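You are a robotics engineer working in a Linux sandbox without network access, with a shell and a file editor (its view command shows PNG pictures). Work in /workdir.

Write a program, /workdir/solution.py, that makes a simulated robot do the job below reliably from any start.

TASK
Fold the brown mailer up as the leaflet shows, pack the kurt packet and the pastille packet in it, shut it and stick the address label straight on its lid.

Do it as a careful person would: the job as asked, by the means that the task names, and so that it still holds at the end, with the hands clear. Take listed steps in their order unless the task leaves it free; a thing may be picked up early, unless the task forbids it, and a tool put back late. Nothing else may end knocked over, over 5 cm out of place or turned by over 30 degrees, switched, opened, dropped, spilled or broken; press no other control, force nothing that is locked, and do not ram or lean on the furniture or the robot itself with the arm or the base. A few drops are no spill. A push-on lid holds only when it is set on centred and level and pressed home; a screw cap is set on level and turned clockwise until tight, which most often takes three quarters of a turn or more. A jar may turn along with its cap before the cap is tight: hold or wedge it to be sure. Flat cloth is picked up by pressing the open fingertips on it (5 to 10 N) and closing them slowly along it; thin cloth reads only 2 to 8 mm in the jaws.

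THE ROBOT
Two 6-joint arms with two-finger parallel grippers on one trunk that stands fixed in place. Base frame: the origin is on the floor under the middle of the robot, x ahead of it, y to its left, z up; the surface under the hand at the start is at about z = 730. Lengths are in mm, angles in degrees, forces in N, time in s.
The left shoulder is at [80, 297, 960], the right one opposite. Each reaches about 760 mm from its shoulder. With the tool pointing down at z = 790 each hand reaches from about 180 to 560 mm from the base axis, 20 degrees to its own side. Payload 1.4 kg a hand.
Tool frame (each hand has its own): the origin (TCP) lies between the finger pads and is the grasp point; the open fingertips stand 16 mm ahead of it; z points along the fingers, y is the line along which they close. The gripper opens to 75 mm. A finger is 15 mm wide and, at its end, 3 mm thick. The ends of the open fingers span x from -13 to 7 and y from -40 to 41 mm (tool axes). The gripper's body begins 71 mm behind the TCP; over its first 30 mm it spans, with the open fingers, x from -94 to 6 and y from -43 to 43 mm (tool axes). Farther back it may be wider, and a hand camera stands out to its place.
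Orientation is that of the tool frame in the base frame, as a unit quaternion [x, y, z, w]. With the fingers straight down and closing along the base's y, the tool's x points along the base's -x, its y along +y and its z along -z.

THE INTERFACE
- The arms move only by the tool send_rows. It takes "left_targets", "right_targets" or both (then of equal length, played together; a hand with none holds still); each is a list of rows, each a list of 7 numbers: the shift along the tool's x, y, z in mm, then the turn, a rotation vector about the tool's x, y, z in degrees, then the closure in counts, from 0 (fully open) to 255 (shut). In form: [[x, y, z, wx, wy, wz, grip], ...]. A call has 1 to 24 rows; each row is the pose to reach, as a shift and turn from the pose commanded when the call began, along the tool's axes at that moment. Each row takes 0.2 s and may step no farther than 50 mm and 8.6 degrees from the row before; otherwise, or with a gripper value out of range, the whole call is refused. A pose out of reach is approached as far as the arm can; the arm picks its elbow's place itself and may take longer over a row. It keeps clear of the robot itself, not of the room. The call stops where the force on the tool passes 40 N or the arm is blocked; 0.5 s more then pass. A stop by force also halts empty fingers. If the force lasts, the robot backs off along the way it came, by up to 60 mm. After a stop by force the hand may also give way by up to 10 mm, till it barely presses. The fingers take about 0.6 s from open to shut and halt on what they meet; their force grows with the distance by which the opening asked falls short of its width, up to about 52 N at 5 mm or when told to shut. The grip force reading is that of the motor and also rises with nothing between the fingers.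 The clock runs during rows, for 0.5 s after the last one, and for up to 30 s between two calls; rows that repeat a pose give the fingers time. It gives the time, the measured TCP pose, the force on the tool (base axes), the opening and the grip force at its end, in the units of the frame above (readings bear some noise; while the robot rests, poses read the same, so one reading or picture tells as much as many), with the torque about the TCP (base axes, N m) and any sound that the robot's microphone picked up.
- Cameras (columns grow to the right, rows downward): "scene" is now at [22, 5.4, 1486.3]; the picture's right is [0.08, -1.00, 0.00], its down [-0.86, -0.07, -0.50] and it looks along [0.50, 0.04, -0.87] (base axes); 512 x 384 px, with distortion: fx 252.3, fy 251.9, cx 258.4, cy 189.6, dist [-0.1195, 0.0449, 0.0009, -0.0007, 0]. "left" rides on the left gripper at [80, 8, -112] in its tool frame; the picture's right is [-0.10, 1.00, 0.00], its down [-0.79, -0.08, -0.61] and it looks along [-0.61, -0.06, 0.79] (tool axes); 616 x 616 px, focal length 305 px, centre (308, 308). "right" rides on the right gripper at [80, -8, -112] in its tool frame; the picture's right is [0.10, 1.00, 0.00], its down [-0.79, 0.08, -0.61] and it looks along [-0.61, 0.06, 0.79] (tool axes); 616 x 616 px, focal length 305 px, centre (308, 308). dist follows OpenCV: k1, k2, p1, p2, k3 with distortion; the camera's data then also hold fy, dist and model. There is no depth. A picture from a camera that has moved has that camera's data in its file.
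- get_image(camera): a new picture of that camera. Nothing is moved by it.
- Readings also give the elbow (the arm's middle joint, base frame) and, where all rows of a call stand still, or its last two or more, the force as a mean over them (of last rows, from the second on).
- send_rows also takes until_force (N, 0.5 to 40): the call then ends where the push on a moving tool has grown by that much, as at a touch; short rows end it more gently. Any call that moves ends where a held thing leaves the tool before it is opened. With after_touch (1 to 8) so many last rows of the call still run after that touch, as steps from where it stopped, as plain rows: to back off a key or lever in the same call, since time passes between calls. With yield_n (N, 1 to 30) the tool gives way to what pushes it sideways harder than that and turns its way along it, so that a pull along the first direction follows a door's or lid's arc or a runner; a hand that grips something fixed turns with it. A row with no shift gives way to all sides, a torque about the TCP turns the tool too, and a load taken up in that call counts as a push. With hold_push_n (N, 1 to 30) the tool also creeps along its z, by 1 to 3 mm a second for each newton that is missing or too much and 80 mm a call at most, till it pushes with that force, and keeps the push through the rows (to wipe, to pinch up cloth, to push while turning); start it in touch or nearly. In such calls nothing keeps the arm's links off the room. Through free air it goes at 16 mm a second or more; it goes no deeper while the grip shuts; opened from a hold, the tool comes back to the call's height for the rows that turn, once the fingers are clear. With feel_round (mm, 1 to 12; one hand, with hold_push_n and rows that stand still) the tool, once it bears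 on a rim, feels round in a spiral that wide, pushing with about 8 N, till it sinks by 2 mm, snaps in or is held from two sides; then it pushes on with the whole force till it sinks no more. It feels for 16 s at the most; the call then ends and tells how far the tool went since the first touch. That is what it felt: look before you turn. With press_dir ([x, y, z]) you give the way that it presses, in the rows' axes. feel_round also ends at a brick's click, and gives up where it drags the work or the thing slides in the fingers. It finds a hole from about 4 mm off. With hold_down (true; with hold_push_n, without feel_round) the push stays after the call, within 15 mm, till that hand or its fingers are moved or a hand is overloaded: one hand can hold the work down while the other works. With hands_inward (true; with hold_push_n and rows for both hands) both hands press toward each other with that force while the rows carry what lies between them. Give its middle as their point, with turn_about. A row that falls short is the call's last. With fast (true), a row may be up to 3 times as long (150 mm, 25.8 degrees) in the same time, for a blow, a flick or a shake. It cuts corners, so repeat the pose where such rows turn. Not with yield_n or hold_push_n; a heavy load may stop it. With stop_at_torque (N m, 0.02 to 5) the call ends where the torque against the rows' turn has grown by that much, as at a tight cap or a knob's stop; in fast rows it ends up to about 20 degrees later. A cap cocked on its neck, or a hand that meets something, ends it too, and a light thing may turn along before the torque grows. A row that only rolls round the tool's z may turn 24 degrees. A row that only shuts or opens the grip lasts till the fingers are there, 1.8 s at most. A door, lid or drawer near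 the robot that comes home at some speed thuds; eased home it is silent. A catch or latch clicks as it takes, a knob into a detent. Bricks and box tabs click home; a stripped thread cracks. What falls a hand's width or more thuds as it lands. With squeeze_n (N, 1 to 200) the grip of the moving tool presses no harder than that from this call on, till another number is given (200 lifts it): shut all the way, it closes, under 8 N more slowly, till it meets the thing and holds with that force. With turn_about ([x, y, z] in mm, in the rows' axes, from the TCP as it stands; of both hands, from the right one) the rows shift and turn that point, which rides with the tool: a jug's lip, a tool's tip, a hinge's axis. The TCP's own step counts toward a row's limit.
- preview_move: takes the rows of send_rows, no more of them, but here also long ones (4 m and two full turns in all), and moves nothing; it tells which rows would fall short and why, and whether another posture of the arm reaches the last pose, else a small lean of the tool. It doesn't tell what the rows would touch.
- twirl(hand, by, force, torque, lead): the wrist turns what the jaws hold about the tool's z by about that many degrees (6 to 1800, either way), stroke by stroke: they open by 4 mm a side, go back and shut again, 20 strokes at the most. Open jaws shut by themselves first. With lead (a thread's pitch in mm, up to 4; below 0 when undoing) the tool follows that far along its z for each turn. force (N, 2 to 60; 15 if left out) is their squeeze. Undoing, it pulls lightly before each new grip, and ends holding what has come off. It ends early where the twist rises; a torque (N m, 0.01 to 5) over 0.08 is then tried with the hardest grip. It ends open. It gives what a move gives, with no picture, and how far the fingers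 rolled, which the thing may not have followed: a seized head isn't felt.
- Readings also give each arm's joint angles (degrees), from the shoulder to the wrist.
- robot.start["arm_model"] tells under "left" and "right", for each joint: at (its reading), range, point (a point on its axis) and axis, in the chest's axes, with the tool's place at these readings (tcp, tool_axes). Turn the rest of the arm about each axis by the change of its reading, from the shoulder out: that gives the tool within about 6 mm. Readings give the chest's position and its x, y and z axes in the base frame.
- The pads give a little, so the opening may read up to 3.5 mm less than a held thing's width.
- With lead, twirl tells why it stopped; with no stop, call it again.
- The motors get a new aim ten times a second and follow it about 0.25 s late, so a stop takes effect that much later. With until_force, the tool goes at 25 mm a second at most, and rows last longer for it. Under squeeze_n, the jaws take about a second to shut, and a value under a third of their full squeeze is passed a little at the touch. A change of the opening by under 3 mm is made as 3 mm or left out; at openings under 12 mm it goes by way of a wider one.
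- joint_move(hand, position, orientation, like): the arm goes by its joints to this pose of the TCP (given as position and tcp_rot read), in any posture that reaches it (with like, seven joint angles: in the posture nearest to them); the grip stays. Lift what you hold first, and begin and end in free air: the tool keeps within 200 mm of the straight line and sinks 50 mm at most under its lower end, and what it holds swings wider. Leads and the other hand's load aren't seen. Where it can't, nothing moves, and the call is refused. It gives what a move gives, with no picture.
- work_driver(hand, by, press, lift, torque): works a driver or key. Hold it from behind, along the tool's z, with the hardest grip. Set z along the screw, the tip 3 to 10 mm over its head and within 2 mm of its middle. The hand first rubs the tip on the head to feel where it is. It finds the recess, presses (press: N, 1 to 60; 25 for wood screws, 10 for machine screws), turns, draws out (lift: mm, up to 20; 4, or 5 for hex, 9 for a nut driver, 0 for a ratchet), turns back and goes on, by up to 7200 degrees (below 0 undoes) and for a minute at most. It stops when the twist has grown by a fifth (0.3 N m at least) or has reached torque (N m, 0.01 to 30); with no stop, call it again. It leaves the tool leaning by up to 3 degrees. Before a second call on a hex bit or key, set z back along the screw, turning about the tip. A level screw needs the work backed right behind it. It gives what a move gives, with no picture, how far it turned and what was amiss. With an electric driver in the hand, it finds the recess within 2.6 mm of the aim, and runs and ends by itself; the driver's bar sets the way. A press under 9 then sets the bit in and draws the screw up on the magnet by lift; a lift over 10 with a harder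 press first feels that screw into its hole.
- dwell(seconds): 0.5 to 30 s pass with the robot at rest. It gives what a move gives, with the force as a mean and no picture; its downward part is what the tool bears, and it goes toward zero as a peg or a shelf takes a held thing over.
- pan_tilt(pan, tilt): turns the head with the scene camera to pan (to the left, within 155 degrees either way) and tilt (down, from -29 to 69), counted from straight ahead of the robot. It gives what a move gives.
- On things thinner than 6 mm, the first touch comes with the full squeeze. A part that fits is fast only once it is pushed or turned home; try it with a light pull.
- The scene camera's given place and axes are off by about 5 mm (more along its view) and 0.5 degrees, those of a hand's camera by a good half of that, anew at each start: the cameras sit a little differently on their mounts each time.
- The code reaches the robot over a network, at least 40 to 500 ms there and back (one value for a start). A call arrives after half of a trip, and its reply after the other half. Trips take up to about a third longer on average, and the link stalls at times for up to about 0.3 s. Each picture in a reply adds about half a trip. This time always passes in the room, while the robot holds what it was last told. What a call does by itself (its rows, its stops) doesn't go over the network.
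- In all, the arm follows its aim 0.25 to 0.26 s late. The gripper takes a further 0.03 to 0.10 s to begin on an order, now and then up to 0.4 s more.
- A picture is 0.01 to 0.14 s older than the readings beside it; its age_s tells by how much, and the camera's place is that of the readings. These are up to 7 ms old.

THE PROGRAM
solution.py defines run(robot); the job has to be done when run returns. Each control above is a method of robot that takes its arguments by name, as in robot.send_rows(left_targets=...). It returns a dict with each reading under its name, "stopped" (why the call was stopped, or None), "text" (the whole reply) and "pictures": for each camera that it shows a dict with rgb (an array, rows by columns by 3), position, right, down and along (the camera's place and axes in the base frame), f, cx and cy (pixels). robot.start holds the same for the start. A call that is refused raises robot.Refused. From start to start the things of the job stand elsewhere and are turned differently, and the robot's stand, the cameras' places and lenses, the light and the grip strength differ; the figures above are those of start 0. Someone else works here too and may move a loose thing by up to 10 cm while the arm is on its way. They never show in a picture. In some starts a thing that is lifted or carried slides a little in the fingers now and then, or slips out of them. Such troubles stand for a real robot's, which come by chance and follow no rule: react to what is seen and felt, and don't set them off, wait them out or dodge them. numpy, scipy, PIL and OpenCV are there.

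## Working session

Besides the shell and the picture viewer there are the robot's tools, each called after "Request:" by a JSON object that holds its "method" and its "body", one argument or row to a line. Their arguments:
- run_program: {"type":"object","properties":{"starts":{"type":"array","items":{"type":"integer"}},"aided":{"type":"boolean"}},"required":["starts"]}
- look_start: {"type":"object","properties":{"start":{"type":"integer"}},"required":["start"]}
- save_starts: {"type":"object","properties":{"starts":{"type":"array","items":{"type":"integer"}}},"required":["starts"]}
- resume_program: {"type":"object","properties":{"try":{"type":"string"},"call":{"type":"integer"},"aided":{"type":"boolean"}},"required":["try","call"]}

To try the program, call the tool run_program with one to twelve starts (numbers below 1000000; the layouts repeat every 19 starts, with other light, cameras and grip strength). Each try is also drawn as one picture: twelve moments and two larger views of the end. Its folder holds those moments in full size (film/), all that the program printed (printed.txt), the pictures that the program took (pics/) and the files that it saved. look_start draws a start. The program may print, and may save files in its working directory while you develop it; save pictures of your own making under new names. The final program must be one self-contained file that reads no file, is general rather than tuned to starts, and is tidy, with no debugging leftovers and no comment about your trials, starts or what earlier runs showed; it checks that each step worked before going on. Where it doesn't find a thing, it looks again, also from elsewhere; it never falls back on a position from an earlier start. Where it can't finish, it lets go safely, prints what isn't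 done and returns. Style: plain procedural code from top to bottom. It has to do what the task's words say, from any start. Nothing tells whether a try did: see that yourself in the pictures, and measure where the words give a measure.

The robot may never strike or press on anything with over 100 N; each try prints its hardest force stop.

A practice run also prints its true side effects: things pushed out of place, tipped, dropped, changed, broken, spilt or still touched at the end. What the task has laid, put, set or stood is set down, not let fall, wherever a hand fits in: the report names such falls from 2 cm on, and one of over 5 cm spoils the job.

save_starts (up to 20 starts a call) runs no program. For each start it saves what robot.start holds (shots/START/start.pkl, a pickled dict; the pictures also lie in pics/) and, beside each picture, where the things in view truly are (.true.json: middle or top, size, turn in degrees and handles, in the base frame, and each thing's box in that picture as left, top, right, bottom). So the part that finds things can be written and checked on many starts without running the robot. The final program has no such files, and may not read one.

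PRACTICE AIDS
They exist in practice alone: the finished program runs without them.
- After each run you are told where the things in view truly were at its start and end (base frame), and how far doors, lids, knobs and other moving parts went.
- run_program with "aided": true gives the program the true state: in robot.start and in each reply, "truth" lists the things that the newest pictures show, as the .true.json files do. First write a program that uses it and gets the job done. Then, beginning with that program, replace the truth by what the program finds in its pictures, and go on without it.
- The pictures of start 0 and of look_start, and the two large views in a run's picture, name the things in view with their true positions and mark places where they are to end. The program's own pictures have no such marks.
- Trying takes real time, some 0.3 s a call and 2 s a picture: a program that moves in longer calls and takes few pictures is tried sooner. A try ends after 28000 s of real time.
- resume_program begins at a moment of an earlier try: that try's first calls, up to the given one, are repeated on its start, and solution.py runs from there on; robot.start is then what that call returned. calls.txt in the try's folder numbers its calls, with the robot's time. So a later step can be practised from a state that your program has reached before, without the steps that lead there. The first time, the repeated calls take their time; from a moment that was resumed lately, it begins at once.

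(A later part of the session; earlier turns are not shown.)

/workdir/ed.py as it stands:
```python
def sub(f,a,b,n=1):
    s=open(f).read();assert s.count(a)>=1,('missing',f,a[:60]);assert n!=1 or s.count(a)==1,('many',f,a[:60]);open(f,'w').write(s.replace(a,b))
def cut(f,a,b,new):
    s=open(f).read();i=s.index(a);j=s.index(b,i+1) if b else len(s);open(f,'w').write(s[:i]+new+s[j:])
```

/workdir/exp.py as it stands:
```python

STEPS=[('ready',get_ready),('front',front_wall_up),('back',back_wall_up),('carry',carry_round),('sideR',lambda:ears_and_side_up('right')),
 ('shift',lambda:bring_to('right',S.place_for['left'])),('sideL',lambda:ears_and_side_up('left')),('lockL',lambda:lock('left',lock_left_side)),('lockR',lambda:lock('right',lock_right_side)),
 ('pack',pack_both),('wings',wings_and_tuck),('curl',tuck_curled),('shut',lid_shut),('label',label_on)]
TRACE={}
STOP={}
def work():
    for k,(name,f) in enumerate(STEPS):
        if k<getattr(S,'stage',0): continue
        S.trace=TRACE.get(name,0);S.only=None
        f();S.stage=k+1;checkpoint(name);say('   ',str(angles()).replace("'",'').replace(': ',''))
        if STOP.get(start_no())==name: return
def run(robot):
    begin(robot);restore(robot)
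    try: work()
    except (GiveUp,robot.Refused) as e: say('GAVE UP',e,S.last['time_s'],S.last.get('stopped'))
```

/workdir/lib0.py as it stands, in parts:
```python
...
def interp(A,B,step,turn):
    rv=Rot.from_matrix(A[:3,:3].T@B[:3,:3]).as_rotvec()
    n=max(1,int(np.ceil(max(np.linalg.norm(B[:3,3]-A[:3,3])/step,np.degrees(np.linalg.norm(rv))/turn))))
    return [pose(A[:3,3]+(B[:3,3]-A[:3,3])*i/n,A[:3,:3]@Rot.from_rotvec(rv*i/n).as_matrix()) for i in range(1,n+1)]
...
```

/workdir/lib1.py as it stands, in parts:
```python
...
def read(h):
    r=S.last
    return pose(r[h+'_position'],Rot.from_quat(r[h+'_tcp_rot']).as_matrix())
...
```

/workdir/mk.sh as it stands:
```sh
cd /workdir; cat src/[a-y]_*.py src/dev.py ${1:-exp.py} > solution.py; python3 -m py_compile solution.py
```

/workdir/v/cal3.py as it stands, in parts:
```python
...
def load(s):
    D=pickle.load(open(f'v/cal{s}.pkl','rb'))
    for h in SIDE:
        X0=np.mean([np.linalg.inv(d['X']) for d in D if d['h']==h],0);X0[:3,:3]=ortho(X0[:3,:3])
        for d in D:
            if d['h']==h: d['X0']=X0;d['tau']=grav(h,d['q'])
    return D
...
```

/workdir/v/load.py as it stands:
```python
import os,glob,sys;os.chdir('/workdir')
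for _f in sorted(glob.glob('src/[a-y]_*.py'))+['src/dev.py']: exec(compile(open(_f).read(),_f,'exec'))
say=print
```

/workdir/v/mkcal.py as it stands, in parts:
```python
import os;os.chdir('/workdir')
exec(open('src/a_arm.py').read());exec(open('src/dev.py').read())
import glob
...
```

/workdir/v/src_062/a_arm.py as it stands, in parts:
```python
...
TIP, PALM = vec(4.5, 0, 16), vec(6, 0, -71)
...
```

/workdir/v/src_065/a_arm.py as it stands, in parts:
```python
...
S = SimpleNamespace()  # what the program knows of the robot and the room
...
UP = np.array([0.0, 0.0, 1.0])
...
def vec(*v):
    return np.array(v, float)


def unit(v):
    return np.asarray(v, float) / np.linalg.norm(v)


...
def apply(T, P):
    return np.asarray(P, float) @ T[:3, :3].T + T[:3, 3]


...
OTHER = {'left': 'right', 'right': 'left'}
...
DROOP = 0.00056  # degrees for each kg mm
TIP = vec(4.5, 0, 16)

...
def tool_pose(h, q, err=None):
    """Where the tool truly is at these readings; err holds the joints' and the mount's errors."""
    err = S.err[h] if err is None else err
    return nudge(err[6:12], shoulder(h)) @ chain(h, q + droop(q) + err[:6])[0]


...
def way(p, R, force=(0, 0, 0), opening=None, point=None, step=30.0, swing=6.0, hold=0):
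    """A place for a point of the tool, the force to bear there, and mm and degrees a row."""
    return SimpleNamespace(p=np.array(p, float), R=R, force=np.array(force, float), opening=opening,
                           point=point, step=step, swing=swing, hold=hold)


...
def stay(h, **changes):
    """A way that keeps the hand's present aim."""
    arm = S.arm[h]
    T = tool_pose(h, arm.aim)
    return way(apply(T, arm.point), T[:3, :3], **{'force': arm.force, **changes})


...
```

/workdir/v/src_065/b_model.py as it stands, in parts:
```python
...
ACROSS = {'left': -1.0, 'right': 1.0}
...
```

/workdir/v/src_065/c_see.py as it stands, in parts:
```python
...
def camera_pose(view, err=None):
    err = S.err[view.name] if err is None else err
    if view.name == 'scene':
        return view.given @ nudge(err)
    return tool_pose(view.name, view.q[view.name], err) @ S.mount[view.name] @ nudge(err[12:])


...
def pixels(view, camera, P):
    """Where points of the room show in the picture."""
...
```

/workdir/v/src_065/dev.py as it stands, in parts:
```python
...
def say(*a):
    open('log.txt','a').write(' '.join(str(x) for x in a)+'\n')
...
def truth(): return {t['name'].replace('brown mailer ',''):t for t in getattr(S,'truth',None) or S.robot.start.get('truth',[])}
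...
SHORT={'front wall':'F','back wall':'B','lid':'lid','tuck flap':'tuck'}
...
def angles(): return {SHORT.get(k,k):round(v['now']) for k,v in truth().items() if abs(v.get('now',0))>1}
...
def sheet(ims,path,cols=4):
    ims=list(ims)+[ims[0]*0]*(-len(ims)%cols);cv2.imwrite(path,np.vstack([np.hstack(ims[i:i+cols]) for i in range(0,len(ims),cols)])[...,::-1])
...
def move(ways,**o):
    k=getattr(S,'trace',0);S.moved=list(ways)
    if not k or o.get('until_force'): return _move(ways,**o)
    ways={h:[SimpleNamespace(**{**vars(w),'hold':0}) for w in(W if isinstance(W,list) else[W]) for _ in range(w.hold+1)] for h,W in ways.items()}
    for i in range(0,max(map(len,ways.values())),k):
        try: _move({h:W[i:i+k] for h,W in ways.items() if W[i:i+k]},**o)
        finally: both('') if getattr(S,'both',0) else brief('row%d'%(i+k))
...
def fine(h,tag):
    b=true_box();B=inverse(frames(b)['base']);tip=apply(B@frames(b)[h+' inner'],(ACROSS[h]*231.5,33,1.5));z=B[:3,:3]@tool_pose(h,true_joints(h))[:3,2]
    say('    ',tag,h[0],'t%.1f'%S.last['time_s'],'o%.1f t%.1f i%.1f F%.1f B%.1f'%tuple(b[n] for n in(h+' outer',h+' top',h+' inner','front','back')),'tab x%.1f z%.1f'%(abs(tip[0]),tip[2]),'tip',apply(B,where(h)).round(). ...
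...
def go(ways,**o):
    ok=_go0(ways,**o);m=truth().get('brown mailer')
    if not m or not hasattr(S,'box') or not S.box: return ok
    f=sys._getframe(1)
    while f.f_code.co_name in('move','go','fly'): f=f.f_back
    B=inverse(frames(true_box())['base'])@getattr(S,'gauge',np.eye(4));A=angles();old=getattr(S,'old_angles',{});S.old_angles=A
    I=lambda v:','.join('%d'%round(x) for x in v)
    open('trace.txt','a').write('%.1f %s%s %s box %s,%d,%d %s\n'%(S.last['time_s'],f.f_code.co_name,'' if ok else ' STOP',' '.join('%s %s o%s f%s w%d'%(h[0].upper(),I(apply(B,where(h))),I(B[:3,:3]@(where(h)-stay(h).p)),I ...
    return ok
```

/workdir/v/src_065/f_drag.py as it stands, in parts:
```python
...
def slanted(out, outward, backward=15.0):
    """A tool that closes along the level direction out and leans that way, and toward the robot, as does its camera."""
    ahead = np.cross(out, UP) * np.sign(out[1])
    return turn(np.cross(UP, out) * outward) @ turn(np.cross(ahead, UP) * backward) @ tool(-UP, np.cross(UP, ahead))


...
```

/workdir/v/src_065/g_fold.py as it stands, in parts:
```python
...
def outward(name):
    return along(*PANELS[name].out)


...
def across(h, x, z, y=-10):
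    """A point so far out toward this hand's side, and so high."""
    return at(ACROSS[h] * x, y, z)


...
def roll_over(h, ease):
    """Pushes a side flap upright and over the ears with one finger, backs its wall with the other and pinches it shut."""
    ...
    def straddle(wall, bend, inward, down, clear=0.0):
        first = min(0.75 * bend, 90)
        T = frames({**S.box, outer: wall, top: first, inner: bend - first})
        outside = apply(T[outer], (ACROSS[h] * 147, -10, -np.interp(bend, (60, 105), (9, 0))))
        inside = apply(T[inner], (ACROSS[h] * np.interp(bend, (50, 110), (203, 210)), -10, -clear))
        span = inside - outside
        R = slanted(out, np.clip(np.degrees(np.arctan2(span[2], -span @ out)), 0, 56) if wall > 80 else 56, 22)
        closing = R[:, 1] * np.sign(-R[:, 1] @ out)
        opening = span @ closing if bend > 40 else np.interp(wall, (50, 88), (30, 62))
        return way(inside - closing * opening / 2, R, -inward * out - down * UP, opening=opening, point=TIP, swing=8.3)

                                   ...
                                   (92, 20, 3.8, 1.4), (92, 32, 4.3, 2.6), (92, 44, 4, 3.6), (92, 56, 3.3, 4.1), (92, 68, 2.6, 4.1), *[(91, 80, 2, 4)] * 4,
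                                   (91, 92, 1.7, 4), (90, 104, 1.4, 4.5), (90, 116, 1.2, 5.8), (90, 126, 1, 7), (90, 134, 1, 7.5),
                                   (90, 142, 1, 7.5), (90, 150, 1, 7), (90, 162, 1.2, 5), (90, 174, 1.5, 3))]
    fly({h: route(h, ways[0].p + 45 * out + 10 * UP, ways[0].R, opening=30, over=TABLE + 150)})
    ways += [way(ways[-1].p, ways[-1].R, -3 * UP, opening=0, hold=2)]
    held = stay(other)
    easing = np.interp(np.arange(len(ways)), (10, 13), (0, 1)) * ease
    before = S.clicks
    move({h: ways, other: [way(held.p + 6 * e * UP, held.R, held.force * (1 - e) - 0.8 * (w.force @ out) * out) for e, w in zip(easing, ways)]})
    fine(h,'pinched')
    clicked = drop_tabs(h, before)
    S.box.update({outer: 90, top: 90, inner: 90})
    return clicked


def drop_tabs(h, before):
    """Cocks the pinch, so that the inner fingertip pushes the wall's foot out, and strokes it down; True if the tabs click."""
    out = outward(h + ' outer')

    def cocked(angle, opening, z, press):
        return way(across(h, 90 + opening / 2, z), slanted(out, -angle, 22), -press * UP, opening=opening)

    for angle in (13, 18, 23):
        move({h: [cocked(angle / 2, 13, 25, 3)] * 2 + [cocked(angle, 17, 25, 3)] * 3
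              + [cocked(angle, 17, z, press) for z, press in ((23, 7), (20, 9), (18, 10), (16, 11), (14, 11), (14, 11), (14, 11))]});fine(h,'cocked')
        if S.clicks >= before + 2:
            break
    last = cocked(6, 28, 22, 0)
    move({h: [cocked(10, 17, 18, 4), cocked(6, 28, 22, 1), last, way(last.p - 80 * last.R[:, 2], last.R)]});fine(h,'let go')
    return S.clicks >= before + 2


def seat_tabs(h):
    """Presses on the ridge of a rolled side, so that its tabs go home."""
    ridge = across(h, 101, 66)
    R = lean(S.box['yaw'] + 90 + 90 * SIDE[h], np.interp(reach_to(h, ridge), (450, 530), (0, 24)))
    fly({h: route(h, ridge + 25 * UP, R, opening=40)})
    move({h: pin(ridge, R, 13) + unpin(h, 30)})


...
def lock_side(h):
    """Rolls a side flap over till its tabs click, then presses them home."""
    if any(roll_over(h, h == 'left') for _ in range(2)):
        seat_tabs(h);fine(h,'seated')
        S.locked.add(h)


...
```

```bash
cd /workdir; cat v/hand_shape.py | head -30; ls runs/065_start227/pics/*.png | sed 's/.*\///' | tr '\n' ' '; grep -a LOOK runs/065_start227/log.txt | cut -c1-30 | tr '\n' ';'
```

```text
exec(open('v/load.py').read())
import pickle,glob
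best=[]
for f in glob.glob('runs/05[4-9]_start*/look*.pkl'):
    views,S.err,S.mount,box,t,spread=pickle.load(open(f,'rb'))
    for v in views:
        if v.name=='scene': continue
        o=OTHER[v.name];T=tool_pose(o,v.q[o]);cam=camera_pose(v);c=apply(T,(-30,0,-50));uv=pixels(v,cam,c);d=(c-cam[:3,3]);z=d@cam[:3,2]
        if z>60 and (abs(uv-308)<230).all(): best.append((abs(unit(d)@T[:3,1])/np.linalg.norm(d)**.5,f,v.name,np.linalg.norm(d),abs(unit(d)@T[:3,1])))
best.sort(reverse=True);ims=[]
for _,f,n,d,c in best[:4]:
    print(f,n,d,c)
    views,S.err,S.mount,box,t,spread=pickle.load(open(f,'rb'));v=[v for v in views if v.name==n][0];o=OTHER[n];T=tool_pose(o,v.q[o]);cam=camera_pose(v)
    X,Z=np.meshgrid(np.arange(-140,120,.5),np.arange(-220,40,.5));uv=pixels(v,cam,apply(T,np.stack([X,0*X,Z],-1))).astype(np.float32)
    im=cv2.remap(v.rgb,uv[...,0],uv[...,1],cv2.INTER_CUBIC);im=np.clip(255*(im/255.)**.55,0,255).astype(np.uint8)
    P=np.array([(7,16),(-9,16),(-77,-71),(-94,-71),(-94,-101),(6,-101)]);cv2.polylines(im,[((P+(140,220))*2).astype(np.int32)],True,(255,0,0),1);ims.append(im)
sheet(ims,'v/t.jpg',2)
000_left.png 000_right.png 000_scene.png 002_scene.png 004_left.png 005_right.png 008_left.png 009_right.png 011_left.png 012_right.png 015_left.png 016_right.png 018_left.png 019_right.png 021_left.png 022_right.png 025_left.png 026_right.png 028_scene.png 031_left.png 036_left.png 043_scene.png 044_left.png 045_right.png 051_scene.png 052_left.png 053_right.png 058_scene.png 059_left.png 060_right.png 062_scene.png 064_left.png 065_right.png 068_left.png 069_right.png 071_left.png 072_right.png 075_left.png 076_right.png 078_left.png 079_right.png 081_left.png 082_right.png 085_left.png 086_right.png 088_left.png 089_right.png 092_scene.png 105_scene.png 106_left.png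 107_right.png 118_scene.png 119_left.png 120_right.png 128_scene.png 129_left.png 130_right.png 137_scene.png 138_left.png 139_right.png 148_scene.png 149_left.png 150_right.png 160_scene.png 161_left.png 162_right.png 172_scene.png 173_left.png 174_right.png 181_scene.png 182_left.png 183_right.png 193_scene.png 194_left.png 195_right.png 205_scene.png 206_left.png 207_right.png 226_scene.png 227_left.png 228_right.png 233_scene.png 234_left.png 235_right.png 249_scene.png 250_left.png 251_right.png 252_scene.png 254_left.png 258_left.png 268_scene.png 269_left.png 270_right.png 271_scene.png 273_left.png 282_scene.png 283_left.png 284_right.png 285_scene.png 298_scene.png 299_left.png 300_right.png 307_scene.png 308_left.png 309_right.png 318_scene.png 319_left.png 320_right.png 322_right.png 327_right.png 328_scene.png 330_right.png 331_scene.png 333_left.png 334_scene.png 337_left.png 338_scene.png 342_scene.png 346_scene.png 347_left.png 348_right.png 354_left.png 355_right.png 356_scene.png   LOOK 1 t68 share 0.99 x 345(;  LOOK 2 t79 share 0.99 x 382(;  LOOK 3 t88 share 0.99 x 401(;  LOOK 4 t147 share 0.98 x 400;  LOOK 5 t170 share 0.93 x 402;  LOOK 6 t186 share 0.97 x 402;  LOOK 7 t199 share 0.95 x 402;  LOOK 8 t216 share 0.84 x 433;  LOOK 9 t238 share 0.96 x 435;  LOOK 10 t257 share 0.84 x 43;  LOOK 11 t271 share 0.86 x 43;  LOOK 12 t292 share 0.96 x 43;  LOOK 13 t311 share 0.85 x 43;  LOOK 14 t358 share 0.92 x 43;  LOOK 15 t368 share 0.80 x 43;  LOOK 16 t398 share 0.96 x 46;  LOOK 17 t433 share 0.91 x 46;  LOOK 18 t456 share 0.94 x 46;  LOOK 19 t488 share 0.93 x 46;  LOOK 20 t503 share 0.97 x 47;  LOOK 21 t521 share 0.93 x 47;  LOOK 22 t566 share 0.86 x 46;
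```

```bash
cd /workdir; cat > v/palm.py <<'E'
exec(open('v/load.py').read())
import pickle,glob
best=[]
for f in glob.glob('runs/06[35]_start*/look*.pkl'):
    views,S.err,S.mount,box,t,spread=pickle.load(open(f,'rb'))
    for v in views:
        if v.name=='scene': continue
        o=OTHER[v.name];T=tool_pose(o,v.q[o]);cam=camera_pose(v);c=apply(T,(-20,0,-70));uv=pixels(v,cam,c);d=(c-cam[:3,3]);z=d@cam[:3,2]
        if z>60 and (abs(uv-308)<240).all(): best.append((np.linalg.norm(d),f,v.name,(-unit(d)@T[:3,:3]).round(1)))
best.sort(key=lambda b:b[0]);ims=[];seen_dirs=[]
for d,f,n,dr in best:
    if any(np.linalg.norm(dr-s)<.22 for s in seen_dirs): continue
    seen_dirs.append(dr);print(f,n,round(d),dr)
    views,S.err,S.mount,box,t,spread=pickle.load(open(f,'rb'));v=[v for v in views if v.name==n][0];o=OTHER[n];T=tool_pose(o,v.q[o]);cam=camera_pose(v)
    u,w=pixels(v,cam,apply(T,(-20,0,-60))).astype(int);r=int(305*110/d)
    im=np.pad(v.rgb,((300,300),(300,300),(0,0)))[w+300-r:w+300+r,u+300-r:u+300+r][::-1,::-1];im=np.clip(255*(im/255.)**.45,0,255).astype(np.uint8)
    ims.append(cv2.resize(im,(450,450),interpolation=cv2.INTER_CUBIC))
    if len(ims)==6: break
sheet(ims,'v/t.jpg',3)
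E
python3 v/palm.py
```

```text
runs/063_start205/look24.pkl right 178 [-0.5 -0.9 -0.1]
runs/063_start204/look06.pkl right 267 [ 0.4 -0.8  0.4]
runs/065_start220/look10.pkl right 272 [ 0.7 -0.7  0.2]
runs/065_start224/look10.pkl left 273 [0.7 0.7 0.2]
runs/063_start207/look09.pkl left 339 [0.9 0.4 0.1]
runs/063_start197/look01.pkl right 368 [ 0.8 -0.6  0. ]
```

View /workdir/v/t.jpg

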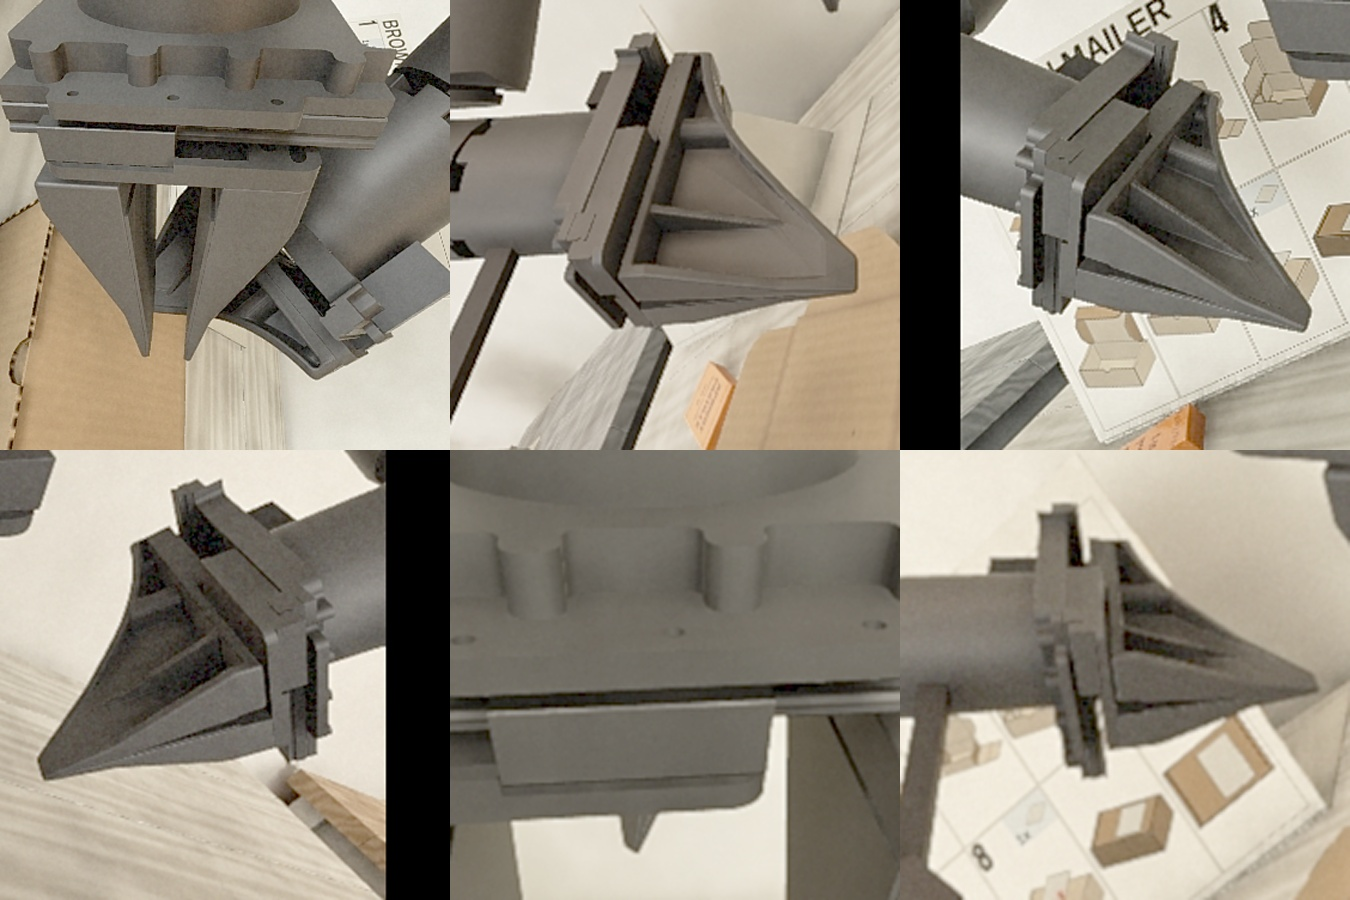

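```bash
cd /workdir; python3 - <<'E'
from ed import *
f='src/dev.py'
sub(f,"A=angles();old=getattr(S,'old_angles',{});S.old_angles=A","old=getattr(S,'old_angles',{});A={**old,**{SHORT[k]:round(v['now']) for k,v in truth().items() if k in SHORT}};S.old_angles=A")
f='src/g_fold.py'
sub(f,"(ACROSS[h] * 147, -10, -np.interp","(ACROSS[h] * 147, 20, -np.interp")
sub(f,"(203, 210)), -10, -clear))","(203, 210)), 20, -clear))")
sub(f,"if wall > 80 else 56, 22)","if wall > 80 else 56, np.interp(bend, (80, 160), (30, 48)))")
sub(f,"""    move({h: ways, other: [way(held.p + 6 * e * UP, held.R, held.force * (1 - e) - 0.8 * (w.force @ out) * out) for e, w in zip(easing, ways)]})
""","""    others = [way(held.p + 6 * e * UP, held.R, held.force * (1 - e) - 0.8 * (w.force @ out) * out) for e, w in zip(easing, ways)]
    for a, b in zip(SPLIT, SPLIT[1:]):
        move({h: ways[a:b], other: others[a:b]});fine(h,'roll%d'%b)
""")
cut(f,"def drop_tabs","def seat_tabs",'''def drop_tabs(h, before):
    """Keeps a light pinch on the rolled wall and presses on its ridge with the palm; True if the tabs click."""
    R, ridge = slanted(outward(h + ' outer'), -3, 52), across(h, 95, 67, -47)
    move({h: [stay(h, hold=1)]}, squeeze_n=7);fine(h,'eased')
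    for presses in ((5, 9, 13, 13), (16, 18, 18, 18), (21, 21, 21, 21)):
        move({h: [way(ridge, R, -press * UP, point=PALM) for press in presses]});fine(h,'pressed%d'%presses[-1]);say(S.clicks-before,S.last[h+'_ft_force'])
        if S.clicks >= before + 2:
            break
    move({h: [way(ridge, R, -8 * UP), way(ridge, R, -3 * UP, opening=24, hold=1), way(ridge + 10 * UP, R), way(ridge + 75 * UP, R)]}, squeeze_n=200);fine(h,'let go')
    return S.clicks >= before + 2


''')
sub('src/a_arm.py',"TIP = vec(4.5, 0, 16)","TIP, PALM = vec(4.5, 0, 16), vec(5, 0, -71)")
sub(f,"""    if any(roll_over(h, h == 'left') for _ in range(2)):
        seat_tabs(h);fine(h,'seated')
        S.locked.add(h)""","""    if any(roll_over(h, h == 'left') for _ in range(2)):
        S.locked.add(h)""")
sub('exp.py',"TRACE={}","TRACE={}\nSPLIT=[0,6,9,15,19,99]")
E
sed -i "s/^STOP={.*/STOP={209:'lockR'}/" exp.py; sh mk.sh; N=400 python3 v/mock.py 3 | awk '/done sideL/{p=1} p; /done lockR/{p=0}'; grep -n -E "^ *[0-9]+.* 34[4-6]\." runs/065_start209/calls.txt | head; grep -a CHECKP runs/065_start209/log.txt | tail -1; head -3 runs/065_start209/calls.txt
```

```text
GRAZE ---- done sideL 254.0
  GRAZE friction t254 fly right 25 [21. 49. 58. 65. 95. 21.] take_front
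GRAZE ---- done lockL 293.5
GRAZE ---- done lockR 328.6
200:200 344.6 s send_rows
201:201 345.7 s send_rows
202:202 345.8 s get_image
203:203 346.0 s get_image
204:204 346.2 s get_image
CHECKPOINT sideL 345.7
1 2.0 s send_rows
2 2.2 s get_image
3 5.5 s send_rows
```

```bash
cd /workdir; ls; wc -l src/*.py exp.py solution.py; cat exp.py; cat mk.sh; cat lg.sh; cat tr.sh; cat sm.sh
```

```text
__pycache__
ck
ed.py
exp.py
exp_steps.py
exp_sweep.py
exp_trial.py
geo.py
kin.py
lg.sh
lib0.py
lib1.py
mk.sh
mocks.sh
mont.py
pics
plot.py
runs
shots
sm.sh
solution.py
src
start0
tr.sh
v
vis.py
   408 src/a_arm.py
    84 src/b_model.py
   165 src/c_see.py
   179 src/d_calib.py
   154 src/dev.py
   108 src/e_things.py
   299 src/f_drag.py
   410 src/g_fold.py
   173 src/h_pack.py
    92 src/i_label.py
    83 src/j_run.py
    17 exp.py
  2172 solution.py
  4344 total

STEPS=[('ready',get_ready),('front',front_wall_up),('back',back_wall_up),('carry',carry_round),('sideR',lambda:ears_and_side_up('right')),
 ('shift',lambda:bring_to('right',S.place_for['left'])),('sideL',lambda:ears_and_side_up('left')),('lockL',lambda:lock('left',lock_left_side)),('lockR',lambda:lock('right',lock_right_side)),
 ('pack',pack_both),('wings',wings_and_tuck),('curl',tuck_curled),('shut',lid_shut),('label',label_on)]
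TRACE={}
SPLIT=[0,6,9,15,19,99]
STOP={209:'lockR'}
def work():
    for k,(name,f) in enumerate(STEPS):
        if k<getattr(S,'stage',0): continue
        S.trace=TRACE.get(name,0);S.only=None
        f();S.stage=k+1;checkpoint(name);say('   ',str(angles()).replace("'",'').replace(': ',''))
        if STOP.get(start_no())==name: return
def run(robot):
    begin(robot);restore(robot)
    try: work()
    except (GiveUp,robot.Refused) as e: say('GAVE UP',e,S.last['time_s'],S.last.get('stopped'))
cd /workdir; cat src/[a-y]_*.py src/dev.py ${1:-exp.py} > solution.py; python3 -m py_compile solution.py
cut -c1-${2:-190} $(ls -d runs/*start$1 | tail -1)/log.txt | sed 's/  */ /g; s/\[ /[/g'
# tr.sh RUN_START from to : trace and log lines between times
d=/workdir/runs/$1; awk -v a=$2 -v b=$3 '$1>=a && $1<=b' $d/trace.txt | grep -v " look " | sed 's/,73[12],/,/;s/,0 / /;s/ box / b/' | cut -c1-${4:-200}
cd /workdir; for d in runs/$1_*; do echo "${d#*start}: $(grep -a -E 'CHECKPOINT|FAILED|GAVE|TEXT.*stopped' $d/log.txt | sed -E 's/CHECKPOINT ([a-zA-Z]*) ([0-9]*).*/\1\2/; s/ *TEXT ([0-9]*).*row ([0-9]*) \((.).*\): (.{22}).*/STOP\1\3/; s/ *FAILED/!/' | tr -d "'" | tr '\n' ' ')"; done
```

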